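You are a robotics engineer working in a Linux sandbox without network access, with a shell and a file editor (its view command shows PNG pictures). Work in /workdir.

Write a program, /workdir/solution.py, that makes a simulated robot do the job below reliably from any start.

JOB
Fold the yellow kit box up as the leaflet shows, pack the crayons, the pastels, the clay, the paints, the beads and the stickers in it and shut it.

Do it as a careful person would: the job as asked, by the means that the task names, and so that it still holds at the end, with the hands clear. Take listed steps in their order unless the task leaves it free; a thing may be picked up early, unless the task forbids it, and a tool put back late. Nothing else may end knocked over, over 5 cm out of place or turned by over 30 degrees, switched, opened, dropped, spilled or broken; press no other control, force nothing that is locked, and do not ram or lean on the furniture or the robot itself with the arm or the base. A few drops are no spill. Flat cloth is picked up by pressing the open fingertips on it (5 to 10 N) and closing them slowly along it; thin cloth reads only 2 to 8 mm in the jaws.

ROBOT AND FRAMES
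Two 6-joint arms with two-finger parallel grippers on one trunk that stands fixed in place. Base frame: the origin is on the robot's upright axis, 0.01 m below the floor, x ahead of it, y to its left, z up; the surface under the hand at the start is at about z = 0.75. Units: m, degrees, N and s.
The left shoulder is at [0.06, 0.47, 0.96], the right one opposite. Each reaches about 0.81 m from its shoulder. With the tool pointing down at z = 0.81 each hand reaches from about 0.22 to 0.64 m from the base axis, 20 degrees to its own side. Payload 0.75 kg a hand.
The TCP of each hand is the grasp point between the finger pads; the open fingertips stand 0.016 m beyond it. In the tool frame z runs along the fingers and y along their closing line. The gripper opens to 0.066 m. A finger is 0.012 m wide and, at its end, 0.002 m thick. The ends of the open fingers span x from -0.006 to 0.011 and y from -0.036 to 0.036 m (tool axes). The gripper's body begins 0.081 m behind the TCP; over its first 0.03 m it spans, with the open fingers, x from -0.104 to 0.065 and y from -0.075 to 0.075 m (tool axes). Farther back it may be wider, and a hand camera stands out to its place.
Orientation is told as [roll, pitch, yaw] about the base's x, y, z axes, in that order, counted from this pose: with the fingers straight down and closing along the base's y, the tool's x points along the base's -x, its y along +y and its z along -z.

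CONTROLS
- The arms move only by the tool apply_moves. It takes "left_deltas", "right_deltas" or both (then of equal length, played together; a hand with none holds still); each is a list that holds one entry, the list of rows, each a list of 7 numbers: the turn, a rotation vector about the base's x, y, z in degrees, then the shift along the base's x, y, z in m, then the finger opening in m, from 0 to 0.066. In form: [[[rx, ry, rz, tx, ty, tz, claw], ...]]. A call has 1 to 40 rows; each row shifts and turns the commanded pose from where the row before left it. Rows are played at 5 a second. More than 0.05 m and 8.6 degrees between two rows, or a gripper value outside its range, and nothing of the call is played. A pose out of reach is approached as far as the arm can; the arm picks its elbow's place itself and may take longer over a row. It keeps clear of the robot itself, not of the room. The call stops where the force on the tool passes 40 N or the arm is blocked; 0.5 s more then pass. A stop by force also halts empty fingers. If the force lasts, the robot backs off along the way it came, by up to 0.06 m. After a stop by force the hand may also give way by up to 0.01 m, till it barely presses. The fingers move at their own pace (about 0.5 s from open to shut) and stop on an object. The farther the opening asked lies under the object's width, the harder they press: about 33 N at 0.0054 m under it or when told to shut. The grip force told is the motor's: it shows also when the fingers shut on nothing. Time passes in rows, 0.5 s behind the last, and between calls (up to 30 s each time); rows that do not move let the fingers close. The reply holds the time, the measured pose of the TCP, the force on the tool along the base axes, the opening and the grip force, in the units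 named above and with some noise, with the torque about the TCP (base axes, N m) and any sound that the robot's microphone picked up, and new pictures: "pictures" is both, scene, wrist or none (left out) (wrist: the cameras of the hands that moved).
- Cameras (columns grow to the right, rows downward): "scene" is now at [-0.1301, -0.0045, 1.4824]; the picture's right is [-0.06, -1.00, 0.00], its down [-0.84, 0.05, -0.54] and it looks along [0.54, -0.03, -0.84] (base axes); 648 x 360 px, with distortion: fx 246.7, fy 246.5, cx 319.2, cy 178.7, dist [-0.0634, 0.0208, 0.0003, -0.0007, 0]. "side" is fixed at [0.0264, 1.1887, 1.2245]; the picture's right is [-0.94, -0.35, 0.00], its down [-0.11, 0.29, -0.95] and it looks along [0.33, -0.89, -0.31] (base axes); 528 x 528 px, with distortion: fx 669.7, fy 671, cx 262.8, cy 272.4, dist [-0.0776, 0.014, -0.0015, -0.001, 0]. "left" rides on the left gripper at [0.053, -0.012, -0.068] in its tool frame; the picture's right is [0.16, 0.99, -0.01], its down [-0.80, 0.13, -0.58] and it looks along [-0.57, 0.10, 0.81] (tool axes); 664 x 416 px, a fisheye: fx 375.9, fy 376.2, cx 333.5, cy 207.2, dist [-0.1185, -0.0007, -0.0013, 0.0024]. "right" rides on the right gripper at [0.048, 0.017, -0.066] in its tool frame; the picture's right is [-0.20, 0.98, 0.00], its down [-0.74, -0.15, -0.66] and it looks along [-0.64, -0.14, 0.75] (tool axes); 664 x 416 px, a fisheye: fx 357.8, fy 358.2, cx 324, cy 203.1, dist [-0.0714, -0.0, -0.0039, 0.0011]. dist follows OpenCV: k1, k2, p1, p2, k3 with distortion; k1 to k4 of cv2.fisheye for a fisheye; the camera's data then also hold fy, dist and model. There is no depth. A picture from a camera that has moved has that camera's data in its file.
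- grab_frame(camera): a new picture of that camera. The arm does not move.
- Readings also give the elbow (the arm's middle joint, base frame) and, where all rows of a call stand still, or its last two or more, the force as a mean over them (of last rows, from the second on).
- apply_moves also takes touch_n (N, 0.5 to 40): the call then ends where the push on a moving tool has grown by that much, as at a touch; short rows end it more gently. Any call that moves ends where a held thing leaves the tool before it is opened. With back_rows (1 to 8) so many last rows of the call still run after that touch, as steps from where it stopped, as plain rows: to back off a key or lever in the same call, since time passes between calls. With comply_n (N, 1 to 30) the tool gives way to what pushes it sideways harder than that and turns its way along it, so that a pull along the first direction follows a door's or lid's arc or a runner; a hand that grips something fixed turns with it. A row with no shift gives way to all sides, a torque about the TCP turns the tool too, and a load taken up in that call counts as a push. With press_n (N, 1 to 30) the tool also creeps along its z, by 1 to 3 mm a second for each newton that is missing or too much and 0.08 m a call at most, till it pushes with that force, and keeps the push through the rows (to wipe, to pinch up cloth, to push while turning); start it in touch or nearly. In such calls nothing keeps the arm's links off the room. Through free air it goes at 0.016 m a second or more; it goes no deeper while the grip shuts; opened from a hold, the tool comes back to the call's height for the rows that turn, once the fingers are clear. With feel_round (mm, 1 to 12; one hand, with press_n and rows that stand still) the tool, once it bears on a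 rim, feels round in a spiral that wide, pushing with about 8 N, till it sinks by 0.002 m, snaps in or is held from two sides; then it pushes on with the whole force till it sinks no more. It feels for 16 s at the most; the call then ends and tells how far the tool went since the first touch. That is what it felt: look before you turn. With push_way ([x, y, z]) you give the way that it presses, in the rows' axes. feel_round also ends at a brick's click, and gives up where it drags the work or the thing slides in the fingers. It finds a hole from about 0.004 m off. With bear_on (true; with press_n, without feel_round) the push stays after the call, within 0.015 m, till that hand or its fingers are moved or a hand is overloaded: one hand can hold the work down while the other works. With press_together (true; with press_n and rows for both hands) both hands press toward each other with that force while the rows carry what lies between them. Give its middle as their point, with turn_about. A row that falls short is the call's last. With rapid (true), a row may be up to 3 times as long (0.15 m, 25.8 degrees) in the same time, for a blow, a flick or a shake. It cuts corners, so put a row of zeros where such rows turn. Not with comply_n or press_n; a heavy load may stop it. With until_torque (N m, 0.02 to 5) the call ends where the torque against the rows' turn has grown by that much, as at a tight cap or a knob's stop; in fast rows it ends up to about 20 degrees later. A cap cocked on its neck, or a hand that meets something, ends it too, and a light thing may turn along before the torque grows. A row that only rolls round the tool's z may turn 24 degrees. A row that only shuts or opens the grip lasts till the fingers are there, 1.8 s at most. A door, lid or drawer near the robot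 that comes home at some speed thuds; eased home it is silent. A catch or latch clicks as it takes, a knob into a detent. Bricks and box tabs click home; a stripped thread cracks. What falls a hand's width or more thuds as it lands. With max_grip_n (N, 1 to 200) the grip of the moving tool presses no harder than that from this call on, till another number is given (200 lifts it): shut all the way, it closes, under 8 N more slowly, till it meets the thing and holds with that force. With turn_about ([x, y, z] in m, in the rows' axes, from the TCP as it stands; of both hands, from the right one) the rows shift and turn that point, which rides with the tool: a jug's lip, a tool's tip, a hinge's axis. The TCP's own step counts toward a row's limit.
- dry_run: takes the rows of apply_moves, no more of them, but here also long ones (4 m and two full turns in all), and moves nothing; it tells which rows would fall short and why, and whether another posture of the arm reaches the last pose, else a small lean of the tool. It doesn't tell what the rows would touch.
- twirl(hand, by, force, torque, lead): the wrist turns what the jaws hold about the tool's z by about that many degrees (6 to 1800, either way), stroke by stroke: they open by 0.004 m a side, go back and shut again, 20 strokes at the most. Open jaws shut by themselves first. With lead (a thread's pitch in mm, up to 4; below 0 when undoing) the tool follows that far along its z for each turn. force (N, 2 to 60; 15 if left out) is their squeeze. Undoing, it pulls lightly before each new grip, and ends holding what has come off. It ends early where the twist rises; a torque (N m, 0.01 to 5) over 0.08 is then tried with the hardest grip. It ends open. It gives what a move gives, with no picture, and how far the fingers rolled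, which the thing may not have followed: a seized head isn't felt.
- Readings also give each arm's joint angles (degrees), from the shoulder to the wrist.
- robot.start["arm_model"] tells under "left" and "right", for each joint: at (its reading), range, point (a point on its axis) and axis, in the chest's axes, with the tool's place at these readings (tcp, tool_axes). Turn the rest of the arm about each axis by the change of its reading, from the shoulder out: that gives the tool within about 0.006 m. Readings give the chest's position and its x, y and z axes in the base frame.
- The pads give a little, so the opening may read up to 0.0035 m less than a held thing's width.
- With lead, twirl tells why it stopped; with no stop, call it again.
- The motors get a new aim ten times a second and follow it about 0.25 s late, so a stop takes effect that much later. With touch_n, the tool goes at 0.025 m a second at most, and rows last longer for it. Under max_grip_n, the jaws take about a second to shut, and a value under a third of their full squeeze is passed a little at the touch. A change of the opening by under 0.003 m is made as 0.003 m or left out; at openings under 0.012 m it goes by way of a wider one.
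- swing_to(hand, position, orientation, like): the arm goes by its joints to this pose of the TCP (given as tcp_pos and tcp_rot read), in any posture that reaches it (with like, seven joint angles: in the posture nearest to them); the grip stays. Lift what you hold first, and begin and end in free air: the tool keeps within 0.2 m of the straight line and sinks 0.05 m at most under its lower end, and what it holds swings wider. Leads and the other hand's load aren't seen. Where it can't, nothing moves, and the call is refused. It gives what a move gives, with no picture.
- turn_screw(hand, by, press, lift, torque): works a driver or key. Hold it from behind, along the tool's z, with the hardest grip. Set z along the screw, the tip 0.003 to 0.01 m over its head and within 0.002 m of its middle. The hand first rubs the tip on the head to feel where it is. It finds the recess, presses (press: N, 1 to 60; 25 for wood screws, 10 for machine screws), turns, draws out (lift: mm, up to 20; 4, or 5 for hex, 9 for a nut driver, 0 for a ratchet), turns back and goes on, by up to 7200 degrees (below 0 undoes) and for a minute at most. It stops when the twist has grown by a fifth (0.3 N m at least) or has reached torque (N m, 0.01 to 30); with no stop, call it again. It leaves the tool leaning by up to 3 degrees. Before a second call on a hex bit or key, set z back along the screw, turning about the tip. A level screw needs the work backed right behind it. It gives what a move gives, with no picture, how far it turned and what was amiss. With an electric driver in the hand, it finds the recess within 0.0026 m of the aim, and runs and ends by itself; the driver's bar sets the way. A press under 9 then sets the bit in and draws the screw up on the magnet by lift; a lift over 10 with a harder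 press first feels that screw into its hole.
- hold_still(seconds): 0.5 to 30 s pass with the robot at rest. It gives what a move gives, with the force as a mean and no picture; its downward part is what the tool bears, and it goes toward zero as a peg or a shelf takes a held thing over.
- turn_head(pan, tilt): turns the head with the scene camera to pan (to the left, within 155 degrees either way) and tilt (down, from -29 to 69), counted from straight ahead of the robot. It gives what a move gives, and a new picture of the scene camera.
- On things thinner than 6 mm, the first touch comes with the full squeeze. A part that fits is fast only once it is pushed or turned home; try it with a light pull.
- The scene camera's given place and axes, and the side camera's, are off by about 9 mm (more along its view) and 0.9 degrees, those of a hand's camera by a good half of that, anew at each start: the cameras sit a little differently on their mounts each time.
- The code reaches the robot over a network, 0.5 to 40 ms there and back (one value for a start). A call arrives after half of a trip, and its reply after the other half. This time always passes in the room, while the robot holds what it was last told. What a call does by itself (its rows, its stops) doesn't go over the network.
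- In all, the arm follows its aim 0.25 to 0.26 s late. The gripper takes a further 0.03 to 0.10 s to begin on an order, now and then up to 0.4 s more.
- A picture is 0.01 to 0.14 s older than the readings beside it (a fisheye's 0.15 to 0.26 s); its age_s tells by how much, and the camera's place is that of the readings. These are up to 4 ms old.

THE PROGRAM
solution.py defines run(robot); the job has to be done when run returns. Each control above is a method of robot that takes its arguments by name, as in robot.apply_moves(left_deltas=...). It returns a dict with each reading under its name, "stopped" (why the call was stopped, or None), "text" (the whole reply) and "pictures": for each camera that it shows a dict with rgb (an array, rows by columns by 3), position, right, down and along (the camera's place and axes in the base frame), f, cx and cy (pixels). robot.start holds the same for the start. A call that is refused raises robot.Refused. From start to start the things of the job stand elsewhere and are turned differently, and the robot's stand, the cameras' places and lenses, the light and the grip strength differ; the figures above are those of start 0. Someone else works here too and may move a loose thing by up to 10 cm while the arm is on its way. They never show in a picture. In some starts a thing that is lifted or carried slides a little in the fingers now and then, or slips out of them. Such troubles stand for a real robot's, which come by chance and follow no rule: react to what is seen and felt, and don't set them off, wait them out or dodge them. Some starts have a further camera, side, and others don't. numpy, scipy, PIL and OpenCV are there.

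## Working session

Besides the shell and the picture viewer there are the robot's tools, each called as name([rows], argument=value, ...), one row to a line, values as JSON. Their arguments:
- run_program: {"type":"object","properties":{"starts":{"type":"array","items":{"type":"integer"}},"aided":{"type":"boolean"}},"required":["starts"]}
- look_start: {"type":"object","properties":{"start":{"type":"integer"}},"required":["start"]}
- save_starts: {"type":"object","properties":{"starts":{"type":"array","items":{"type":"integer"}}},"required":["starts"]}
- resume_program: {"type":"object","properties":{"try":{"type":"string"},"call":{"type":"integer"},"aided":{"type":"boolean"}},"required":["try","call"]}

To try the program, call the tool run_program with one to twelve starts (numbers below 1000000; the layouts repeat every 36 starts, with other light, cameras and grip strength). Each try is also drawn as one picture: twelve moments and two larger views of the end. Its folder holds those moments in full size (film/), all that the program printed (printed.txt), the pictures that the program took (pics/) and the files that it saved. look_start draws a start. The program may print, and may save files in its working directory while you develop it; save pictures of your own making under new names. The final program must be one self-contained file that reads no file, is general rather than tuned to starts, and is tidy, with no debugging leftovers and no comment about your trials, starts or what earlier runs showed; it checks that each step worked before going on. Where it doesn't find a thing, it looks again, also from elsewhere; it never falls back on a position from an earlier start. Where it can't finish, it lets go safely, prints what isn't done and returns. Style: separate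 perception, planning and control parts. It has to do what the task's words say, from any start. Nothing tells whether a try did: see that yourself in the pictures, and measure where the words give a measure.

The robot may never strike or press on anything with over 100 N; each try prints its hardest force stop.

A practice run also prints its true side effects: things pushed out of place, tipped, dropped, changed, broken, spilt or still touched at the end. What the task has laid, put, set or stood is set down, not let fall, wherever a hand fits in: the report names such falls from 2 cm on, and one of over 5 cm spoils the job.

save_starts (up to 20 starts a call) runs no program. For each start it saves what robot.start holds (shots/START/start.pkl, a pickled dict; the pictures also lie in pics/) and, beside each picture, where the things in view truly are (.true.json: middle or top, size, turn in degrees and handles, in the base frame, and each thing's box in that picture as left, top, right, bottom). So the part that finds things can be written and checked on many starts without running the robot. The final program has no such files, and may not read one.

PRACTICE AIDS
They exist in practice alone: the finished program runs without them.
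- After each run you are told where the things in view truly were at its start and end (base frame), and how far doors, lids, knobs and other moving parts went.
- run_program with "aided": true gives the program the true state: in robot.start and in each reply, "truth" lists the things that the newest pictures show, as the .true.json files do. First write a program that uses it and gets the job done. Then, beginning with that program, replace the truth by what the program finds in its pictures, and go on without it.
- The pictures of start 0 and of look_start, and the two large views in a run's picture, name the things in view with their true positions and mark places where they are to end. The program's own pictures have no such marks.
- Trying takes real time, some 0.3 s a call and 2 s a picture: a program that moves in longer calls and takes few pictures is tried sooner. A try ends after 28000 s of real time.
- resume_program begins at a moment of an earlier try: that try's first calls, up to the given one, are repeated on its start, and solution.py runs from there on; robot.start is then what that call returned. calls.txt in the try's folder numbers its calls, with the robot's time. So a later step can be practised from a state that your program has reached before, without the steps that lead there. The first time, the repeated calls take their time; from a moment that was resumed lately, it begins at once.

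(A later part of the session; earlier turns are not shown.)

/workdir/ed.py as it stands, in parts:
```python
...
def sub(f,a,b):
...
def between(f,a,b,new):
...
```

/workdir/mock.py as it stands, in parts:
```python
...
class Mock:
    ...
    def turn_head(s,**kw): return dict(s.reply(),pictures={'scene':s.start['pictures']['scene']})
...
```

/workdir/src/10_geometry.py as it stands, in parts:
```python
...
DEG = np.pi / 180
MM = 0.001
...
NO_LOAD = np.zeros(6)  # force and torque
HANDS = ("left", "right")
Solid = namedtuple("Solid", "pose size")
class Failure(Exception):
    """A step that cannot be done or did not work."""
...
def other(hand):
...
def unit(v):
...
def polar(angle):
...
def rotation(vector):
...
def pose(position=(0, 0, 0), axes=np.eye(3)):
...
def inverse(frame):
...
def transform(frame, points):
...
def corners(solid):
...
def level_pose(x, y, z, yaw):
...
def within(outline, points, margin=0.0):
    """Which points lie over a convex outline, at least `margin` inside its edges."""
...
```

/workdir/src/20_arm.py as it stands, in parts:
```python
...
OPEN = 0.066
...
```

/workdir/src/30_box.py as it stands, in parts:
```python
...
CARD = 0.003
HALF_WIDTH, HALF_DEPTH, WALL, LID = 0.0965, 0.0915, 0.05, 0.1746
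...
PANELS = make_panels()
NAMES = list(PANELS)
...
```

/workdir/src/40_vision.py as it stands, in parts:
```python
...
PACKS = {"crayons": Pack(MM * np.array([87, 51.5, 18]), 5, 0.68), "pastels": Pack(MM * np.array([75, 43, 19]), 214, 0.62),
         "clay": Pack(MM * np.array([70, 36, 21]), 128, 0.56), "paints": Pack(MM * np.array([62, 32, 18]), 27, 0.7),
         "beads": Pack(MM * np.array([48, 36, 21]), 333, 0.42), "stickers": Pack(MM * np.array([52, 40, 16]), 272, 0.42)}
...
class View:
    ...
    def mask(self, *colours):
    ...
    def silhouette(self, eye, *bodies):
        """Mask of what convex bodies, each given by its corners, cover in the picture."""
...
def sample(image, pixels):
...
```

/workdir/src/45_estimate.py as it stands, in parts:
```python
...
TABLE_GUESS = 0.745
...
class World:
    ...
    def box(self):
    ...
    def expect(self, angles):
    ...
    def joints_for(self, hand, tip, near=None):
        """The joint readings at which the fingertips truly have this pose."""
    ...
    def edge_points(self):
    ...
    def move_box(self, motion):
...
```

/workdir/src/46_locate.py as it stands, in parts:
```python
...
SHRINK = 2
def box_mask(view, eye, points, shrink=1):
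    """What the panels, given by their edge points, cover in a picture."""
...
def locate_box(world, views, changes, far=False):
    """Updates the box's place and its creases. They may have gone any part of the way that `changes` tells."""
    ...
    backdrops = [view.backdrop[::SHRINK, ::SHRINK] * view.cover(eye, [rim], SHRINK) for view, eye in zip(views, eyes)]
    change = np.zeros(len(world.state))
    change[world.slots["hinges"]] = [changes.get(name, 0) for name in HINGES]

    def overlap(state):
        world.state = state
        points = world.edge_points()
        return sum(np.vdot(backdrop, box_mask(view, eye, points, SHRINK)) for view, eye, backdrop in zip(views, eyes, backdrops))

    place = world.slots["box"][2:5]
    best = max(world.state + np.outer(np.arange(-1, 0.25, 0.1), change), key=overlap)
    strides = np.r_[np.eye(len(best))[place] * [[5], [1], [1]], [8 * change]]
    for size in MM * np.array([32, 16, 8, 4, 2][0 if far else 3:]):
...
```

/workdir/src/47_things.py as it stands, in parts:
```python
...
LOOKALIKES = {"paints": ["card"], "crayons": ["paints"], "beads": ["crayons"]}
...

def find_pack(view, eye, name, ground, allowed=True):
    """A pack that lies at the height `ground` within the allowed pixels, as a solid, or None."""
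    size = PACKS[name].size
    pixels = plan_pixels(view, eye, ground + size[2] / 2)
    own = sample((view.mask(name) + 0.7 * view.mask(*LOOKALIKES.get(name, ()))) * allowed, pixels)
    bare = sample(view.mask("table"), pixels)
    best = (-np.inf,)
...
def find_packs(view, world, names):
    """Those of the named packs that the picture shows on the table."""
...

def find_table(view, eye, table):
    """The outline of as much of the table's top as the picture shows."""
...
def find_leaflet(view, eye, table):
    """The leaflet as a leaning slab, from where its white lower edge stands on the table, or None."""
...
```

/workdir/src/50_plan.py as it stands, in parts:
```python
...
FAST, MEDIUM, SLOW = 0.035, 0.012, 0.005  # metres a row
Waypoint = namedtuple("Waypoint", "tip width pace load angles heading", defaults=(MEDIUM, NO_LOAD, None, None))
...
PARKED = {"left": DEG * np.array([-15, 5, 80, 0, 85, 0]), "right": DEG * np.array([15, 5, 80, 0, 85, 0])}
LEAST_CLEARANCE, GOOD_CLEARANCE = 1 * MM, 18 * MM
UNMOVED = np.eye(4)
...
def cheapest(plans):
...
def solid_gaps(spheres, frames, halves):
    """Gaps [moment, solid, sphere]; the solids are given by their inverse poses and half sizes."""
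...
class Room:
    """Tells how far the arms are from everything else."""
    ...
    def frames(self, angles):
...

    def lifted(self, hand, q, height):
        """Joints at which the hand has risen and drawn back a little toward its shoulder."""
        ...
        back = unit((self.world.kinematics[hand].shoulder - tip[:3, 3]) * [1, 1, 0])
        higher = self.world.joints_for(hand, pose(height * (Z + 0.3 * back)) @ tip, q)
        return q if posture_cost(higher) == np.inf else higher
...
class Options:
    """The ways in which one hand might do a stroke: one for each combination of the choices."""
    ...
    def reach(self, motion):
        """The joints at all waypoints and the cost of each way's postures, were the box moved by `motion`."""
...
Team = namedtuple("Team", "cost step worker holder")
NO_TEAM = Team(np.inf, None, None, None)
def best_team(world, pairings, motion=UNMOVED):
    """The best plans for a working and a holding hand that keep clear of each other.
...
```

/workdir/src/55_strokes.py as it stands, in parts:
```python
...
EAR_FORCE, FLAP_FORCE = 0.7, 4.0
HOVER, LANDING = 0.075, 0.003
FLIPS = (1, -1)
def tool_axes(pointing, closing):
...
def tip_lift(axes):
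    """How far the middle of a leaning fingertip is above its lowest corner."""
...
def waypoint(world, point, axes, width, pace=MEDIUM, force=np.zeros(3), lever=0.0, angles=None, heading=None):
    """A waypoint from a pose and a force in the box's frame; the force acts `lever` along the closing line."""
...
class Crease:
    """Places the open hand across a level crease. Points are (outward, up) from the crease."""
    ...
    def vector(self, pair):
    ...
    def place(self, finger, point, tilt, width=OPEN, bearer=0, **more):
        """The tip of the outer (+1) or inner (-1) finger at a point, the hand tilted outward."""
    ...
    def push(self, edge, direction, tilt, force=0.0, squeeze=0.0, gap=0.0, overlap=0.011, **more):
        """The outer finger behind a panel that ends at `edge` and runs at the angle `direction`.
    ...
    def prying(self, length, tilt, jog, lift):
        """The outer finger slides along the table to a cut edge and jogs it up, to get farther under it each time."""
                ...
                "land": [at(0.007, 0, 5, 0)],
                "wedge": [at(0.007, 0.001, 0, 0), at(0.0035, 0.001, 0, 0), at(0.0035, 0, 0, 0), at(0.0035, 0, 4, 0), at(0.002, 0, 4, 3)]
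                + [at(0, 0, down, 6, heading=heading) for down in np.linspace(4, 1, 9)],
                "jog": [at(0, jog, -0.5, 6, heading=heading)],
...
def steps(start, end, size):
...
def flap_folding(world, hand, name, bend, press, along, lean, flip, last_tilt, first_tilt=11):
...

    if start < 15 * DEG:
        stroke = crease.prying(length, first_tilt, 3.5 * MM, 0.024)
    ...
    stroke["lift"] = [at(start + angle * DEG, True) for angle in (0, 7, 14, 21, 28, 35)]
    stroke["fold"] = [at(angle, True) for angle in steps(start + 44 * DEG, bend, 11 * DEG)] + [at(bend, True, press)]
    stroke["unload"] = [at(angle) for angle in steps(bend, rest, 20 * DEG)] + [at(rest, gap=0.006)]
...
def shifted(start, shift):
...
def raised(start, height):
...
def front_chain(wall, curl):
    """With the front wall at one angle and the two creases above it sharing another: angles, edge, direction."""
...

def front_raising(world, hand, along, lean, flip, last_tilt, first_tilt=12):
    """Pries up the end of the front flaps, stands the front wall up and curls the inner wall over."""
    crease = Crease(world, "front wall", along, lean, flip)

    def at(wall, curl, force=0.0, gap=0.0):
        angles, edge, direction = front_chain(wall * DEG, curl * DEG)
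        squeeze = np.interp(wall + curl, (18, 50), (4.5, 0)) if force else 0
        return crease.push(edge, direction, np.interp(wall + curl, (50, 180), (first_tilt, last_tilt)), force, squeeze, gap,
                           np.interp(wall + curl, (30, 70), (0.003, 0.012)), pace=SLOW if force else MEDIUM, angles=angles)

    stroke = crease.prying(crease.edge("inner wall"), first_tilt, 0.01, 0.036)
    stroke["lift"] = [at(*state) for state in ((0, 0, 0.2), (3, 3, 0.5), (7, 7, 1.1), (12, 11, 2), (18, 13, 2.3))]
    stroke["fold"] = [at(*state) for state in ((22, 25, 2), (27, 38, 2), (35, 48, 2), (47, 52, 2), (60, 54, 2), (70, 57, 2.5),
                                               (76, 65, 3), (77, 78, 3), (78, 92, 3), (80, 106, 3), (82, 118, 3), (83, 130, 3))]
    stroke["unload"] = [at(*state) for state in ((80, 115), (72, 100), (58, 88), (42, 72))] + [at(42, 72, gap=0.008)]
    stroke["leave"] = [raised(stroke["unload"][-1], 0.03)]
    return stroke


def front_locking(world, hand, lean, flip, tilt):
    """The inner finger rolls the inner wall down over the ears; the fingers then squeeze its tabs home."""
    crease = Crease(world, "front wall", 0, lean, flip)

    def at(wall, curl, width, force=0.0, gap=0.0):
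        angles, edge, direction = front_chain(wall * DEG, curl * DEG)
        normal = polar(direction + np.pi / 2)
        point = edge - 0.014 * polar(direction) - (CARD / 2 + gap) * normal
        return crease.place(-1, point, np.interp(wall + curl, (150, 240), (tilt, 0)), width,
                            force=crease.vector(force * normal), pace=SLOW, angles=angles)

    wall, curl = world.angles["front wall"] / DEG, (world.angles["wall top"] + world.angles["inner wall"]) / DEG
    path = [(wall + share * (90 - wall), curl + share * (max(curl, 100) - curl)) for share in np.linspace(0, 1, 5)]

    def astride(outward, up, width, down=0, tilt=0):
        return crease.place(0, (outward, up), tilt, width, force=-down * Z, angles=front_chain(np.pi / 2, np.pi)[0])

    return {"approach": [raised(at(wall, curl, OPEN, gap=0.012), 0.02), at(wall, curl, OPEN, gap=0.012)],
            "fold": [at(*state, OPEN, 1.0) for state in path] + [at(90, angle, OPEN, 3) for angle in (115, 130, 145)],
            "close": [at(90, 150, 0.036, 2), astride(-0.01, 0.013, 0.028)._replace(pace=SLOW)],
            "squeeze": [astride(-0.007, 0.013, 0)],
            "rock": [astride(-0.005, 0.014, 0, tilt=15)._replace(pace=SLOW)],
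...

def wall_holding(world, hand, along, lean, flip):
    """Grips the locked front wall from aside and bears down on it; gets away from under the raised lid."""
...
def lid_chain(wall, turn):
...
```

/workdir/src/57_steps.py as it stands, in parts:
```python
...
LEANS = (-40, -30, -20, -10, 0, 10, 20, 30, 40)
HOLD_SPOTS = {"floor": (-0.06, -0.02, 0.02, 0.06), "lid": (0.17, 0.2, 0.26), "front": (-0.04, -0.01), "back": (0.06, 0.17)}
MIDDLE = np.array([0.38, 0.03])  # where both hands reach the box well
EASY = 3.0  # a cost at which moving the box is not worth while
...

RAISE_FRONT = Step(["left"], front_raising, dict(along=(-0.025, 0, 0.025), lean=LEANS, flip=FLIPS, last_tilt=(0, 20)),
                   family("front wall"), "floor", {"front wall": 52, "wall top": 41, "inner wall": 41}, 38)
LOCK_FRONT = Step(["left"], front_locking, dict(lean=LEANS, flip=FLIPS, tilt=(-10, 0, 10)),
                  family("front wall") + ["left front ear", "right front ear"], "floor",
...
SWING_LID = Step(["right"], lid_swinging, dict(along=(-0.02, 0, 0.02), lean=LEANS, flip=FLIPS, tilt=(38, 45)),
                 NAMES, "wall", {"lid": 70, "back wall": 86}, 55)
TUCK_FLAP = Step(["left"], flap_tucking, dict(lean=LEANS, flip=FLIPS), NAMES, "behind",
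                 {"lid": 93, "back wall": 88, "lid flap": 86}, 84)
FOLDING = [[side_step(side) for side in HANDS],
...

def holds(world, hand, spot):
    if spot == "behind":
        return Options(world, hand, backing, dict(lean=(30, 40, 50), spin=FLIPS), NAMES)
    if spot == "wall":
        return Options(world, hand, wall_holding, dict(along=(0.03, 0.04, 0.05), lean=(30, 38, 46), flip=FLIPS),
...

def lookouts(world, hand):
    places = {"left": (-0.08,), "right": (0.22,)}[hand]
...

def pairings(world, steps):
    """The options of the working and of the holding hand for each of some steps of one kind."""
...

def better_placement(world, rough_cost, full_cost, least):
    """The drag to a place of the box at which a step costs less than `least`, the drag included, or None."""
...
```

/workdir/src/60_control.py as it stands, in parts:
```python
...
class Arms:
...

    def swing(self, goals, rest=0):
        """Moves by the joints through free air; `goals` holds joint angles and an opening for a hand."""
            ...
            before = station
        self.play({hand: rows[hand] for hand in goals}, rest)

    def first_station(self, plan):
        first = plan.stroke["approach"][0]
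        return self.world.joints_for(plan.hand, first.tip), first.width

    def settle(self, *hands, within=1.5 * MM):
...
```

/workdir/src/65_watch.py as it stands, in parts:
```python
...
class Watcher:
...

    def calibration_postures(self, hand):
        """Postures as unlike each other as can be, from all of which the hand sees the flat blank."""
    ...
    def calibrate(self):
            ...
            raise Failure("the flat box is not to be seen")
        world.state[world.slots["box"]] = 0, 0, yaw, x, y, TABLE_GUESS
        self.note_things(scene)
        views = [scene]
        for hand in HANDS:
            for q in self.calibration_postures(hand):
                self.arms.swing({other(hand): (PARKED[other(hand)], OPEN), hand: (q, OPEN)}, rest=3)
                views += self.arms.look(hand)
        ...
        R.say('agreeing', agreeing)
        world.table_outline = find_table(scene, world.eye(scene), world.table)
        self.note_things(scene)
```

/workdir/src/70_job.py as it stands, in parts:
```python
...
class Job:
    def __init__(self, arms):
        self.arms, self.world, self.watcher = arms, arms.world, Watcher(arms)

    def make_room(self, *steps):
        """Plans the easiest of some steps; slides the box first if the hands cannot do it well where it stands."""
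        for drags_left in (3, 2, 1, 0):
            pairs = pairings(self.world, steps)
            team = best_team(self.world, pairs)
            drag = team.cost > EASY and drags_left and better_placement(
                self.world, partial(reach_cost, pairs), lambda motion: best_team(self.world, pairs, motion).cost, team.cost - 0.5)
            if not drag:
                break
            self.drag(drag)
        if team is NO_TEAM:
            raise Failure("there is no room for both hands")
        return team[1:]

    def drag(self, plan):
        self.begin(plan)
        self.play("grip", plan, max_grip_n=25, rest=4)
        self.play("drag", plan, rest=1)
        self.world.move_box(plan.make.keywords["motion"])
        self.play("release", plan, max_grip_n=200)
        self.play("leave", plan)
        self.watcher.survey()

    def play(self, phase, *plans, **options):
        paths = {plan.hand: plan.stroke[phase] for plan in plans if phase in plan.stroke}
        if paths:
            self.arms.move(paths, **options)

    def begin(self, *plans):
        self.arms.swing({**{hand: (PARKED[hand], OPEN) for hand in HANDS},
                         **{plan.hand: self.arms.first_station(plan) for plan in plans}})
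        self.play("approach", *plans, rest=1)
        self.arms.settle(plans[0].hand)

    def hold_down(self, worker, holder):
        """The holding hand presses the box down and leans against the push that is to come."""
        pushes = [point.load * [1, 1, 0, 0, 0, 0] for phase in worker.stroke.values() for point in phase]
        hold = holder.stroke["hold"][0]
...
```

```bash
cd /workdir && cp -r src src_bak_057 && cat ed.py && sed -n 1,40p src/10_geometry.py && cat > /tmp/p.py <<'EOF'
from ed import *
# ---- strokes
sub('55','''                "wedge": [at(0.007, 0.001, 0, 0), at(0.0035, 0.001, 0, 0), at(0.0035, 0, 0, 0), at(0.0035, 0, 4, 0), at(0.002, 0, 4, 3)]
''','''                "hop": [at(0.007, 0.001, 0, 0), at(0.0035, 0.001, 0, 0)],
                "wedge": [at(0.0035, 0, 0, 0), at(0.0035, 0, 4, 0), at(0.002, 0, 4, 3)]
''')
between('55','    if start < 15 * DEG:','    stroke["fold"] = [at(angle, True)','''    lift, rest = [at(start + angle * DEG, True) for angle in (0, 7, 14, 21, 28, 35)], 0.55 * bend
    if start < 15 * DEG:
        stroke = {**crease.prying(length, first_tilt, 3.5 * MM, 0.024), "loosen": lift, "lift": lift}
    else:
        stroke = {"approach": [raised(at(start, gap=0.008), 0.05), at(start, gap=0.008)], "lift": lift}
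''')
between('55','def front_raising','def wall_holding','''def front_raising(world, hand, along, lean, flip, last_tilt, first_tilt=12):
    """Pries up the end of the front flaps, stands the front wall up and curls the inner wall over."""
    crease = Crease(world, "front wall", along, lean, flip)
    start = world.angles["front wall"] / DEG, (world.angles["wall top"] + world.angles["inner wall"]) / DEG

    def at(wall, curl, force=0.0, gap=0.0):
        angles, edge, direction = front_chain(wall * DEG, curl * DEG)
        squeeze = np.interp(wall + curl, (18, 50), (4.5, 0)) if force else 0
        return crease.push(edge, direction, np.interp(wall + curl, (50, 170), (first_tilt, last_tilt)), force, squeeze, gap,
                           np.interp(wall + curl + 3 * sum(start), (30, 70), (0.003, 0.014)), pace=SLOW if force else MEDIUM,
                           width=np.interp(wall + curl, (50, 110), (OPEN, 0.03)), angles=angles)

    if sum(start) < 10:
        stroke = crease.prying(crease.edge("inner wall"), first_tilt, 0.01, 0.036)
    else:
        stroke = {"approach": [raised(at(*start, gap=0.015), 0.05), at(*start, gap=0.015)]}
    ways = {"lift": ((0, 0, 0.2), (3, 3, 0.5), (7, 7, 1.1), (12, 11, 2), (18, 13, 2.3)),
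            "fold": ((22, 25, 2), (27, 38, 2), (35, 48, 2), (47, 52, 2), (60, 54, 2), (70, 57, 2.5), (76, 65, 3), (77, 78, 3), (78, 92, 3))}
    for phase, states in ways.items():
        stroke[phase] = [at(*state) for state in states if sum(state[:2]) > sum(start) - 5] or [at(*start)]
    stroke["unload"] = [at(*state) for state in ((70, 78), (56, 62), (40, 48))] + [at(40, 48, gap=0.008)]
    stroke["leave"] = [raised(stroke["unload"][-1], 0.03)]
    return stroke


def front_locking(world, hand, lean, flip):
    """The outer finger stands the front wall up and the inner one rolls the inner wall down over the ears.

    Its tabs scrape on the floor, so the hand rocks while it squeezes; that lifts them over to their slots.
    """
    crease, height = Crease(world, "front wall", 0, lean, flip), 0.04

    def standing(wall, force=0.0, gap=0.0):
        normal = polar(wall + np.pi / 2)
        return crease.place(1, height * polar(wall) - CARD / 2 * normal + (gap, 0), np.interp(wall / DEG, (50, 90), (50, 62)),
                            force=crease.vector(force * normal), angles=front_chain(wall, 50 * DEG)[0])

    def rolling(curl):
        angles, edge, direction = front_chain(np.pi / 2, curl * DEG)
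        point = edge - 0.013 * polar(direction) - CARD / 2 * polar(direction + np.pi / 2)
        across, up = CARD / 2 - point[0], max(point[1] - height, 0)
        return crease.place(-1, point, np.arctan2(up, across) / DEG, np.hypot(across, up), pace=SLOW, angles=angles,
                            force=crease.vector((np.interp(curl, (90, 130), (-2, 0)), np.interp(curl, (40, 100), (0, -3)))))

    def astride(outward, up, width, down=0, tilt=0, pace=MEDIUM):
        return crease.place(0, (outward, up), tilt, width, pace=pace, force=-down * Z, angles=front_chain(np.pi / 2, np.pi)[0])

    start, middle = world.angles["front wall"], -0.0035
    return {"approach": [raised(standing(start, gap=0.018), 0.03), standing(start, gap=0.018)],
            "stand": [standing(wall, 2) for wall in steps(start, np.pi / 2, 12 * DEG)],
            "roll": [rolling(curl) for curl in (36, 36, 55, 70, 85, 100, 115, 130)],
            "close": [rolling(145), astride(-0.0125, 0.007, 0.028, 4, pace=SLOW)],
            "squeeze": [astride(-0.008, 0.007, 0)],
            "rock": [astride(-0.005, 0.008, 0, tilt=15, pace=SLOW)] * 5 + [astride(middle, 0.008, 0)],
            "regrip": [astride(middle, 0.008, 0.014)] * 3 + [astride(middle, 0.017, width) for width in (0.014, 0.014, 0)],
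            "drag": [astride(middle, 0.014, 0, 7), astride(middle, 0.012, 0, 14)],
            "home": [astride(middle, 0.009, 0, 18)],
            "reopen": [astride(middle, 0.01, 0), astride(middle, 0.01, 0.024), astride(middle, 0.014, 0.024)],
            "leave": [astride(middle, 0.018, 0.04), raised(astride(middle, 0.018, 0.04), 0.06)]}


def handling(world, hand, pack, lean, tilt, flip):
    """The fingers take a pack across its width, or set it down and let go of it."""
    _, width, height = pack.size
    axes = pack.pose[:3, :3] @ rotation(X * tilt * DEG) @ rotation(Y * lean * DEG) @ tool_axes(-Z, flip * Y)
    wide, loose = min(width + 0.018, OPEN), min(width + 0.007, OPEN)
    rise = max(height - GRIP_DEPTH, 0.004 + wide / 2 * abs(axes[2, 1])) - height / 2 + tip_lift(axes)
    around = Waypoint(pose(pack.pose[:3, 3] + rise * Z, axes), wide)
    gripping, released = around._replace(width=0), around._replace(width=loose)
    return {"approach": [raised(around, CARRYING), raised(around, 0.022)], "reach": [around], "grip": [gripping],
            "lift": [shifted(gripping, 0.02 * Z), raised(gripping, CARRYING)],
            "lower": [shifted(gripping, 0.026 * Z)], "sink": [shifted(gripping, 0.009 * Z)],
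            "set": [gripping._replace(pace=SLOW, load=np.r_[-3 * Z, 0, 0, 0])],
            "release": [gripping, released], "leave": [shifted(released, 0.02 * Z), raised(released, CARRYING)]}


def staying(world, hand, q):
    return {"approach": [Waypoint(world.tip(hand, q), OPEN)]}


''')
sub('55','HOVER, LANDING = 0.075, 0.003','HOVER, LANDING, CARRYING, GRIP_DEPTH = 0.075, 0.003, 0.08, 0.011')
EOF
python3 /tmp/p.py; grep -n "def between" -A8 ed.py | head -0; sed -n '/^def flap_folding/,/^def shifted/p' src/55_strokes.py | tail -16
```

```text
import glob
def sub(f,a,b):
    f=glob.glob(f'/workdir/src/{f}*')[0]; s=open(f).read(); assert s.count(a)>=1,(f,a); open(f,'w').write(s.replace(a,b,1))
def between(f,a,b,new):
    f=glob.glob(f'/workdir/src/{f}*')[0]; s=open(f).read(); i=s.index(a); j=s.index(b,i+1) if b else len(s); open(f,'w').write(s[:i]+new+s[j:])
"""Folds the yellow kit box, packs the six packs into it and shuts it."""
import itertools
import re
from collections import namedtuple
from contextlib import suppress
from functools import cached_property, partial

import cv2
import numpy as np
from scipy.optimize import least_squares
from scipy.spatial.distance import cdist
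from scipy.spatial.transform import Rotation

# ======================================================================================
# Geometry
# ======================================================================================
DEG = np.pi / 180
MM = 0.001
X, Y, Z = np.eye(3)
NO_LOAD = np.zeros(6)  # force and torque
HANDS = ("left", "right")
Solid = namedtuple("Solid", "pose size")


class Failure(Exception):
    """A step that cannot be done or did not work."""


class Slip(Failure):
    """What the jaws held has given way or slipped out."""


def other(hand):
    return HANDS[1 - HANDS.index(hand)]


def unit(v):
    v = np.asarray(v, float)
    return v / (np.linalg.norm(v, axis=-1, keepdims=True) + 1e-12)

        overlap = min(length * np.sin(start) + np.interp(turned, (30, 70), (0.0015, 0.011)), 0.011)
        return crease.push(length * polar(angle), angle, np.interp(angle / DEG, (40, 120), (first_tilt, last_tilt)),
                           force + press, squeeze, gap, overlap, pace=SLOW if turned < 40 else MEDIUM, angles={name: angle})

    lift, rest = [at(start + angle * DEG, True) for angle in (0, 7, 14, 21, 28, 35)], 0.55 * bend
    if start < 15 * DEG:
        stroke = {**crease.prying(length, first_tilt, 3.5 * MM, 0.024), "loosen": lift, "lift": lift}
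    else:
        stroke = {"approach": [raised(at(start, gap=0.008), 0.05), at(start, gap=0.008)], "lift": lift}
    stroke["fold"] = [at(angle, True) for angle in steps(start + 44 * DEG, bend, 11 * DEG)] + [at(bend, True, press)]
    stroke["unload"] = [at(angle) for angle in steps(bend, rest, 20 * DEG)] + [at(rest, gap=0.006)]
    stroke["leave"] = [raised(stroke["unload"][-1], 0.04)]
    return stroke


def shifted(start, shift):
```

```bash
cd /workdir && cat > /tmp/p.py <<'EOF'
from ed import *
# ---- control
sub('60','''    def swing(self, goals, rest=0):''','''    def swing(self, goals, rest=0, carrying=False):''')
sub('60','''        self.play({hand: rows[hand] for hand in goals}, rest)

    def first_station(self, plan):
        first = plan.stroke["approach"][0]
        return self.world.joints_for(plan.hand, first.tip), first.width
''','''        self.play({hand: rows[hand] for hand in goals}, rest, carrying)

    def station(self, hand, waypoint):
        return self.world.joints_for(hand, waypoint.tip), waypoint.width

    def first_stations(self, *plans):
        return {plan.hand: self.station(plan.hand, plan.stroke["approach"][0]) for plan in plans}

    def back_off(self):
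        """After a stop: both hands let go and rise, the higher one first."""
        room = Room(self.world)
        for hand in sorted(HANDS, key=lambda hand: -self.tip(hand)[2, 3]):
            servo = self.servos[hand]
            rows = [Row(q, min(servo.width + 0.016, OPEN), NO_LOAD)
                    for q in np.linspace(servo.q, room.lifted(hand, servo.q, 0.07, 0), 8)]
            with suppress(Failure):
                self.play({hand: rows[:1] * 2 + rows}, max_grip_n=200)
''')
sub('50','''    def lifted(self, hand, q, height):''','''    def lifted(self, hand, q, height, slant=0.3):''')
sub('50','pose(height * (Z + 0.3 * back))','pose(height * (Z + slant * back))')
sub('50','''LEAST_CLEARANCE,''','''PARKING = {hand: (q, OPEN) for hand, q in PARKED.items()}
LEAST_CLEARANCE,''')
# ---- steps
sub('57','''HOLD_SPOTS = {"floor": (-0.06, -0.02, 0.02, 0.06), "lid": (0.17, 0.2, 0.26), "front": (-0.04, -0.01), "back": (0.06, 0.17)}''',
'''HOLD_SPOTS = {"floor": (-0.06, -0.02, 0.02, 0.06), "middle": (-0.02, 0, 0.02), "front": (-0.04, -0.01), "back": (0.06, 0.17),
              "lid": (0.17, 0.2, 0.26)}
# Two rows with room for the fingers between the packs, and for the lid's wings and flap around them.
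SLOTS = {"crayons": (-0.046, -0.027), "clay": (0.01, -0.038), "paints": (0.056, -0.039),
         "beads": (-0.054, 0.054), "stickers": (-0.0035, 0.054), "pastels": (0.0505, 0.043)}''')
sub('57','''last_tilt=(0, 20)),
                   family("front wall"), "floor", {"front wall": 52, "wall top": 41, "inner wall": 41}, 38)
LOCK_FRONT = Step(["left"], front_locking, dict(lean=LEANS, flip=FLIPS, tilt=(-10, 0, 10)),''','''last_tilt=(15, 30)),
                   family("front wall"), "middle", {"front wall": 46, "wall top": 28, "inner wall": 26}, 32)
LOCK_FRONT = Step(["left"], front_locking, dict(lean=LEANS, flip=FLIPS),''')
sub('57','''def holds(world, hand, spot):
''','''def holds(world, hand, spot):
    if spot is None:
        return Options(world, hand, staying, dict(q=[PARKED[hand]]))
''')
between('57','def lookouts','def pairings','''def lookouts(world, hand, *places):
    choices = dict(y=places, height=(0.26, 0.36), lean=(24, 36), bearing=range(-100, 101, 25), spin=(0, 180))
    return Options(world, hand, surveying, choices, margin=0.02)


def plan_view(world, point):
    """The easiest way for either hand to look closely at a point."""
    choices = dict(target=[transform(inverse(world.box), point)], distance=(0.2, 0.25), lean=(10, 25, 40),
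                   bearing=(-60, -30, 0, 30, 60), spin=(0, 180))
    return cheapest(plan for hand in HANDS for plan in Options(world, hand, viewing, choices, margin=0.015).plans())


def slots(world, name):
    """A pack in its place in the box, either way round."""
    size = world.things.get(name, PACKS[name]).size
    return [Solid(world.box @ level_pose(*SLOTS[name], CARD + size[2] / 2, turn), size) for turn in (0, np.pi)]


def packing_step(world, name):
    hands = [HANDS[int(world.things[name].pose[1, 3] < 0)]] if name in world.things else HANDS
    return Step(hands, handling, dict(pack=slots(world, name), lean=(-12, 0, 12), tilt=[0], flip=[1]),
                ["floor", "left side", "right side", *PACKS], None, {}, 0)


def is_packed(world, pack):
    return np.all(np.abs(transform(inverse(world.box), corners(pack)) - (0, 0.005, 0)) < (0.087, 0.085, WALL))


def nearer_spots(world, name):
    """A pack at free places on the table where it is easier to take, its length toward the nearer shoulder."""
    pack, room = world.things[name], Room(world)
    others = [each != name for each in room.names]
    shoulder = world.kinematics[HANDS[int(pack.pose[1, 3] < 0)]].shoulder
    for bearing, distance in itertools.product(np.arange(-40, 41, 10) * DEG, (0.33, 0.39, 0.45, 0.51)):
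        spot = level_pose(*shoulder[:2] + distance * polar(bearing), world.table + pack.size[2] / 2, bearing)
        gaps = solid_gaps(np.array([[[*spot[:3, 3], np.hypot(*pack.size[:2]) / 2]]]), room.frames({}), room.halves)
        if gaps[0, others].min() > 0.012 and within(world.table_outline, spot[:3, 3], -0.07):
            yield pack._replace(pose=spot)


def plan_transfer(world, name, goals, tilts=(0,)):
    """The easiest way to take a pack and, with the same grasp, to set it down at one of the goals."""
    grasps, teams = dict(lean=(-36, -24, -12, 0, 12, 24, 36), tilt=tilts, flip=FLIPS), [NO_TEAM]
    touched = [name, "floor", "back wall", "lid", "left side", "right side"]
    for hand in HANDS:
        for take in Options(world, hand, handling, dict(pack=[world.things[name]], **grasps), touched).plans()[:8]:
            grasp = {key: [take.make.keywords[key]] for key in grasps}
            teams += [Team(take.cost + put.cost + (grasp["tilt"][0] / 20) ** 2, None, take, put)
                      for put in Options(world, hand, handling, dict(pack=goals, **grasp), touched).plans()]
    return cheapest(teams)


''')
between('57','def better_placement',None,'''def better_placement(world, groups, least):
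    """The drag to a place of the box at which groups of pairings cost less than `least`, the drag included, or None."""
    def reach_cost(motion):
        return sum(min(sum(options.reach(motion)[1].min(initial=np.inf) for options in pair) for _, *pair in pairs) for pairs in groups)

    best = None
    places = sorted(((cost + reach_cost(motion), cost, motion) for cost, motion in placements(world)), key=lambda entry: entry[0])
    for tried, (bound, cost, motion) in enumerate(places):
        if bound + 0.02 * tried >= least:
            break
        cost += sum(best_team(world, pairs, motion).cost for pairs in groups)
        drag = cost < least and plan_drag(world, motion)
        if drag and cost + 0.3 * drag.cost < least:
            best, least = drag, cost + 0.3 * drag.cost
    return best


''')
# ---- locate
sub('46','''    best = max(world.state + np.outer(np.arange(-1, 0.25, 0.1), change), key=overlap)
''','''    best = max(expected + np.outer(np.arange(-1, 0.25, 0.1), change), key=overlap)
''')
sub('46','''    change = np.zeros(len(world.state))
''','''    expected, change = world.state, np.zeros(len(world.state))
''')
sub('46','''        points = world.edge_points()
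        return sum(np.vdot(backdrop, box_mask(view, eye, points, SHRINK)) for view, eye, backdrop in zip(views, eyes, backdrops))
''','''        points, surprise = world.edge_points(), np.abs(state - expected)[world.slots["hinges"]].max() / DEG
        return sum(np.vdot(backdrop, box_mask(view, eye, points, SHRINK))
                   for view, eye, backdrop in zip(views, eyes, backdrops)) - 2 * surprise
''')
# ---- watcher
between('65','    def __init__','    def calibration_postures','''    def __init__(self, arms):
        self.arms, self.world, self.robot = arms, arms.world, arms.robot
        self.loose = list(PACKS)

    def overview(self, pan=0):
        self.arms.swing(PARKING)
        return self.arms.views(self.robot.turn_head(pan=pan, tilt=52))[0]

    def note_things(self, view):
        """Updates the things around the box; tells which packs were seen."""
        seen = find_packs(view, self.world, self.loose)
        self.world.things.update(seen)
        return seen

    def look_from(self, *plans):
        self.arms.swing(self.arms.first_stations(*plans), rest=3)
        return self.arms.look(*(plan.hand for plan in plans))

    def survey(self, expected=None, busy=None):
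        """Finds the box anew, first from the head and then with the hands, of which one may be busy.

        `expected` holds the angles, in degrees, that are thought to have changed.
        """
        world, expected = self.world, {name: angle * DEG for name, angle in (expected or {}).items()}
        changes = {name: angle - world.angles[name] for name, angle in expected.items()}
        world.expect(expected)
        angles, scene = world.angles, self.arms.look("scene")[0] if busy else self.overview()
        locate_box(world, [scene], changes, far=True)
        self.note_things(scene)
        if busy:
            options = lookouts(world, other(busy), -0.12, -0.17), Options(world, busy, staying, dict(q=[self.arms.servos[busy].q]), NAMES, -1)
        else:
            options = lookouts(world, "left", -0.08), lookouts(world, "right", 0.22)
        plans = [plan for plan in best_team(world, [(None, *options)])[2:] if plan and plan.hand != busy]
        views = self.look_from(*plans) if plans else [scene]
        world.expect(angles)
        R.say('agreeing', locate_box(world, views, changes))
        return views

    def inspect(self, name, near):
        """A pack as a hand's camera shows it near a place, or None."""
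        plan = plan_view(self.world, near.pose[:3, 3])
        if not plan:
            return near
        self.arms.swing({other(plan.hand): PARKING[other(plan.hand)]})
        return find_pack_near(self.look_from(plan)[0], self.world, name, near)

    def search(self, name):
        """Finds a pack on the table, looking to both sides if need be, or else on the box."""
        for pan in (0, 30, -30):
            if name in self.note_things(self.overview(pan)):
                return self.inspect(name, self.world.things[name])
            for view in self.survey() if pan == 0 else ():
                pack = find_pack_near(view, self.world, name)
                if pack:
                    return self.inspect(name, pack)
        return None

''')
sub('65','''        world.state[world.slots["box"]] = 0, 0, yaw, x, y, TABLE_GUESS
        self.note_things(scene)
''','''        world.state[world.slots["box"]] = 0, 0, yaw, x, y, TABLE_GUESS
        self.note_room(scene)
''')
sub('65','''        world.table_outline = find_table(scene, world.eye(scene), world.table)
        self.note_things(scene)
''','''        self.note_room(scene)

    def note_room(self, view):
        world, eye = self.world, self.world.eye(view)
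        world.table_outline, leaflet = find_table(view, eye, world.table), find_leaflet(view, eye, world.table)
        if leaflet:
            world.things["leaflet"] = leaflet
        self.note_things(view)
''')
sub('65','''{other(hand): (PARKED[other(hand)], OPEN), hand: (q, OPEN)}''','''{**PARKING, hand: (q, OPEN)}''')
# ---- things
sub('47','''def find_pack(view, eye, name, ground, allowed=True):
    """A pack that lies at the height `ground` within the allowed pixels, as a solid, or None."""''','''def find_pack(view, eye, name, ground, allowed=True, close=False):
    """A pack that lies at the height `ground` within the allowed pixels, as a solid, or None.

    From afar its colour may pass for a like one, so it also has to show against the bare table.
    """''')
sub('47','''view.mask(*LOOKALIKES.get(name, ()))) * allowed, pixels)
    bare = sample(view.mask("table"), pixels)''','''view.mask(*LOOKALIKES.get(name, ())) * (not close)) * allowed, pixels)
    bare = sample(view.mask("table"), pixels) + close''')
sub('47','''def find_table''','''def find_pack_near(view, world, name, near=None):
    """A pack in a close picture, on the table or on the card, and if given within reach of where it was."""
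    eye = world.eye(view)
    allowed = view.silhouette(eye, corners(near._replace(size=near.size + (0.24, 0.24, 0)))) if near else True
    pack = find_pack(view, eye, name, world.table, allowed, close=True)
    if pack and any(within(PANELS[panel].outline, transform(inverse(world.box), pack.pose[:3, 3])) for panel in ("floor", "back wall", "lid")):
        return find_pack(view, eye, name, world.table + CARD, allowed, close=True)
    return pack


def find_table''')
open('/workdir/src/70_job.py','w').write('''# ======================================================================================
# The job
# ======================================================================================
SETTING_TIME = 6  # seconds for which a crease is held so that it keeps its share of the bend
OVERSHOOT = 11 * MM  # a pushing finger that gets this far beyond its aim has lost the card
PACK_GRIP = 10  # newtons


class Job:
    def __init__(self, arms):
        self.arms, self.world, self.watcher = arms, arms.world, Watcher(arms)

    def make_room(self, *groups):
        """Plans the easiest step of the first group; first slides the box if that eases a step of each group."""
        for drags_left in (3, 2, 1, 0):
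            choices = [pairings(self.world, steps) for steps in groups]
            teams = [best_team(self.world, pairs) for pairs in choices]
            costs = [team.cost for team in teams]
            drag = max(costs) > EASY and drags_left and better_placement(self.world, choices, sum(costs) - 0.5)
            if not drag:
                break
            self.attempt(self.drag, drag)
            self.watcher.survey()
        if teams[0] is NO_TEAM:
            raise Failure("there is no room for the hands")
        return teams[0][1:]

    def attempt(self, action, *plans):
        """Tells whether an action ran to its end; if not, the hands back off."""
        try:
            action(*plans)
        except Failure as failure:
            R.say('FAILED', str(failure)[:80])
            self.arms.back_off()
            return False
        return True

    def play(self, phase, *plans, **options):
        paths = {plan.hand: plan.stroke[phase] for plan in plans if phase in plan.stroke}
        if paths:
            self.arms.move(paths, **options)

    def begin(self, *plans):
        self.arms.swing({**PARKING, **self.arms.first_stations(*plans)})
        self.play("approach", *plans, rest=1)
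        self.arms.settle(plans[0].hand)

    def drag(self, plan):
        self.begin(plan)
        self.play("grip", plan, max_grip_n=25, rest=4)
        self.play("drag", plan, rest=1)
        self.world.move_box(plan.make.keywords["motion"])
        self.play("release", plan, max_grip_n=200)
        self.play("leave", plan)

    def hold_down(self, worker, holder):
        """The holding hand presses the box down and leans against the push that is to come."""
        pushes = [point.load * [1, 1, 0, 0, 0, 0] for phase in worker.stroke.values() for point in phase]
        hold = holder.stroke["hold"][0]
        self.arms.land({plan.hand: plan.stroke["land"][0] for plan in (worker, holder) if "land" in plan.stroke})
        self.play("grip", holder, rest=3)
        self.arms.move({holder.hand: [hold, hold._replace(load=hold.load - 0.5 * max(pushes, key=np.linalg.norm))]})

    def wedge(self, worker, inward):
        """Slides the outer finger up to a flap's edge; it hops higher if it sticks to the table."""
        arms, hand = self.arms, worker.hand
        arms.land({hand: worker.stroke["land"][0]})
        for height in (0, MM, 2 * MM):
            arms.move({hand: [shifted(point, height * Z) for point in worker.stroke["hop"]]})
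            R.say('hop %.1f z %.1f' % (arms.miss(hand) @ inward / MM, arms.miss(hand)[2] / MM))
            if arms.miss(hand) @ inward > -3 * MM:
                break
        self.play("wedge", worker)
        R.say('wedge %.1f z %.1f' % (arms.miss(hand) @ inward / MM, arms.miss(hand)[2] / MM))

    def pry(self, worker):
        """Works the outer finger under a flat flap's edge."""
        arms, hand, jog = self.arms, worker.hand, worker.stroke["jog"][0]
        inward, table = unit(jog.load[:3] * [1, 1, 0]), arms.lower_finger(hand)[2]
        wanted = jog.tip[2, 3] - worker.stroke["land"][0].tip[2, 3]
        for _ in range(3):
            self.wedge(worker, inward)
            if arms.miss(hand) @ inward < OVERSHOOT:
                break
            arms.offsets[hand] = arms.offsets[hand] - 3 * MM * inward
            self.play("retreat", worker)
        else:
            raise Failure("the finger slides over the card")
        for _ in range(4):
            arms.move({hand: [jog]}, rest=1)
            rise = arms.lower_finger(hand)[2] - table
            if rise > 0.65 * wanted:
                break
            jog = shifted(jog, (wanted - rise) * Z)
        R.say('rise %.1f in %.1f' % (rise / MM, arms.miss(hand) @ inward / MM))
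        if arms.miss(hand) @ inward < OVERSHOOT:
            arms.offsets[hand] = arms.offsets[hand] + np.clip(arms.miss(hand) @ inward, -5 * MM, 5 * MM) * inward
        self.play("back", worker)
        self.wedge(worker, inward)
        if "loosen" in worker.stroke:
            self.play("loosen", worker)
            self.play("retreat", worker)
            self.wedge(worker, inward)

    def fold(self, worker, holder):
        self.begin(worker, holder)
        self.hold_down(worker, holder)
        if "wedge" in worker.stroke:
            self.pry(worker)
        self.play("grip", worker, rest=3)
        self.play("lift", worker)
        self.play("fold", worker)
        self.arms.wait(SETTING_TIME)
        self.play("unload", worker)
        self.play("leave", worker)
        self.play("leave", holder)

    def lock_front(self, worker, holder):
        self.begin(worker, holder)
        self.hold_down(worker, holder)
        self.play("stand", worker, max_grip_n=30)
        self.play("roll", worker)
        clicks = self.arms.clicks
        for _ in range(5):
            for phase, rest in (("close", 2), ("squeeze", 7), ("rock", 3)):
                self.play(phase, worker, max_grip_n=30, rest=rest)
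            if self.arms.servos[worker.hand].width < 0.013:
                for phase, grip in (("regrip", 10), ("drag", 10), ("home", 20)):
                    self.play(phase, worker, max_grip_n=grip, rest=6)
            self.play("reopen", worker, max_grip_n=200)
            if self.arms.clicks > clicks:
                break
        else:
            raise Failure("the tabs do not click home")
        self.play("leave", worker)
        self.play("leave", holder)

    def shut_lid(self, swing, holder):
        """The right hand swings the lid over and hands it to the left one, which tucks the flap in."""
        self.begin(swing, holder)
        self.hold_down(swing, holder)
        self.play("fold", swing, rest=2)
        self.play("straddle", swing, rest=3)
        self.play("leave", holder)
        self.play("lower", swing)
        self.world.expect(lid_chain(89, 150)[0])
        self.watcher.survey({"lid": 67}, busy=swing.hand)
        _, _, tuck, backer = best_team(self.world, pairings(self.world, [TUCK_FLAP]))
        if not tuck:
            raise Failure("the flap is out of reach")
        for plan, before in ((tuck, ()), (backer, (swing,))):
            self.play("leave", *before)
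            self.arms.swing(self.arms.first_stations(plan))
            self.play("approach", plan)
            self.play("meet", plan)
        self.play("hold", tuck, backer)
        self.play("unload", tuck, backer)
        self.play("press", tuck)
        self.arms.wait(SETTING_TIME)
        self.play("leave", tuck)
        self.play("leave", backer)

    def work_off(self, steps, *later):
        """Does steps, the easiest first, till the pictures show that each has worked; leaves room for later ones."""
        for _ in range(len(steps) + 3):
            step, worker, holder = self.make_room(steps, *later)
            action = {front_locking: self.lock_front, lid_swinging: self.shut_lid}.get(step.make, self.fold)
            finished = self.attempt(action, worker, holder)
            self.watcher.survey(step.outcome)
            if finished and self.has_worked(step):
                steps = [each for each in steps if each is not step]
            if not steps:
                return
        if not all(map(self.has_worked, steps)):
            raise Failure(f"the {next(iter(steps[0].outcome))} does not stay folded")

    def has_worked(self, step):
        return self.world.angles[next(iter(step.outcome))] >= step.least * DEG

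    def is_holding(self, plan):
        return abs(self.arms.servos[plan.hand].width - plan.make.keywords["pack"].size[1]) < 0.009

    def set_down(self, plan):
        arms, hand = self.arms, plan.hand
        arms.swing({hand: arms.station(hand, plan.stroke["lift"][-1])}, carrying=True)
        self.play("lower", plan, rest=1, carrying=True)
        arms.settle(hand)
        self.play("sink", plan, carrying=True)
        arms.land({hand: plan.stroke["set"][0]})
        self.play("release", plan, max_grip_n=200, rest=3)
        self.play("leave", plan)

    def transfer(self, take, put):
        self.begin(take)
        self.play("reach", take, rest=1)
        self.play("grip", take, max_grip_n=PACK_GRIP, rest=7)
        if not self.is_holding(take):
            raise Failure("the fingers have missed the pack")
        self.play("lift", take, carrying=True)
        try:
            self.set_down(put)
        except Slip:
            raise
        except Failure:
            if self.arms.servos[put.hand].target.width == 0 and self.is_holding(take):
                self.play("lift", put, carrying=True)
                self.set_down(take)
            raise

    def pack(self, name):
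        """Lays a pack in its place in the box; one that is hard to take is first set down nearer."""
        world = self.world
        pack = self.watcher.search(name)
        for _ in range(7):
            if pack and is_packed(world, pack):
                self.watcher.loose.remove(name)
                world.things.pop(name, None)
                return
            team = NO_TEAM
            if pack:
                world.things[name] = pack
                team = plan_transfer(world, name, slots(world, name))
                if team is NO_TEAM:
                    team = plan_transfer(world, name, list(nearer_spots(world, name)), tilts=(-24, -12, 0, 12, 24))
            moved = team is not NO_TEAM and self.attempt(self.transfer, team.worker, team.holder)
            pack = moved and self.watcher.inspect(name, team.holder.make.keywords["pack"]) or self.watcher.search(name)
        raise Failure(f"the {name} cannot be brought into the box")

    def fold_box(self):
        for steps in FOLDING:
            self.work_off(steps)

    def pack_box(self):
        self.make_room(*([packing_step(self.world, name)] for name in self.watcher.loose))
        for name in list(self.watcher.loose):
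            self.pack(name)

    def shut_box(self):
        self.watcher.survey()
        self.work_off([LIFT_LID], [SWING_LID], [TUCK_FLAP])
        self.work_off([SWING_LID], [TUCK_FLAP])


''')
sub('57','''                 NAMES, "wall", {"lid": 70, "back wall": 86}, 55)
TUCK_FLAP = Step(["left"], flap_tucking, dict(lean=LEANS, flip=FLIPS), NAMES, "behind",
                 {"lid": 93, "back wall": 88, "lid flap": 86}, 84)''','''                 NAMES, "wall", {"lid": 93, "back wall": 88, "lid flap": 86}, 84)
TUCK_FLAP = Step(["left"], flap_tucking, dict(lean=LEANS, flip=FLIPS), NAMES, "behind", {}, 0)''')
EOF
python3 /tmp/p.py; grep -n "def within" -A8 src/10_geometry.py; grep -n "def silhouette" -A22 src/40_vision.py; sed -n 20,32p src/20_arm.py
```

```text
105:def within(outline, points, margin=0.0):
106-    """Which points lie over a convex outline, at least `margin` inside its edges."""
107-    inwards = cross(Z, unit(np.roll(outline, -1, 0) - outline))
108-    inwards *= np.sign(np.sum(inwards * (outline.mean(0) - outline), 1))[:, None]
109-    return np.all(points @ inwards.T - np.sum(inwards * outline, 1) > margin, -1)
110-
111-
83:    def silhouette(self, eye, *bodies):
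84-        """Mask of what convex bodies, each given by its corners, cover in the picture."""
85-        mask = np.zeros(self.brightness.shape, np.uint8)
86-        for body in bodies:
87-            cv2.fillConvexPoly(mask, cv2.convexHull(np.round(self.project(eye, body)).astype(np.int32)), 1)
88-        return mask > 0
89-
90-    def cover(self, eye, outlines, shrink=1):
91-        """Mask of what flat shapes, each given by closely spaced points, cover in the picture."""
92-        mask = np.zeros(self.brightness[::shrink, ::shrink].shape, np.uint8)
93-        pixels = np.round(16 / shrink * self.project(eye, np.concatenate(outlines))).astype(np.int32)
94-        for outline in np.split(pixels, np.cumsum([len(outline) for outline in outlines])[:-1]):
95-            cv2.fillPoly(mask, [outline], 1, shift=4)
96-        return mask
97-
98-    def edge_pixels(self, eye, points, tangents, outwards):
99-        """Pixels of points on an edge, and the edge's outward normals in the picture."""
100-        pixels = self.project(eye, points)
101-        along = self.project(eye, points + MM * tangents) - pixels
102-        normals = unit(along[..., ::-1] * [1, -1])
103-        facing = np.sum((self.project(eye, points + MM * outwards) - pixels) * normals, -1, keepdims=True)
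104-        return pixels, normals * np.where(facing < 0, -1, 1)
105-
class Kinematics:
    """The nominal chain of one arm, as its readings have it."""

    def __init__(self, hand):
        self.hand = hand
        self.mirror = -1 if hand == "left" else 1
        self.shoulder = np.array([0.06, -0.47 * self.mirror, 0.96])

    def chain(self, q):
        """The TCP's pose, and a point and the direction of each joint's axis."""
        frames = [rotation(Z * q[0])]
        for axis, angle in zip((Y, Y, Z, Y, Z), q[1:]):
            frames.append(frames[-1] @ rotation(axis * angle))
```

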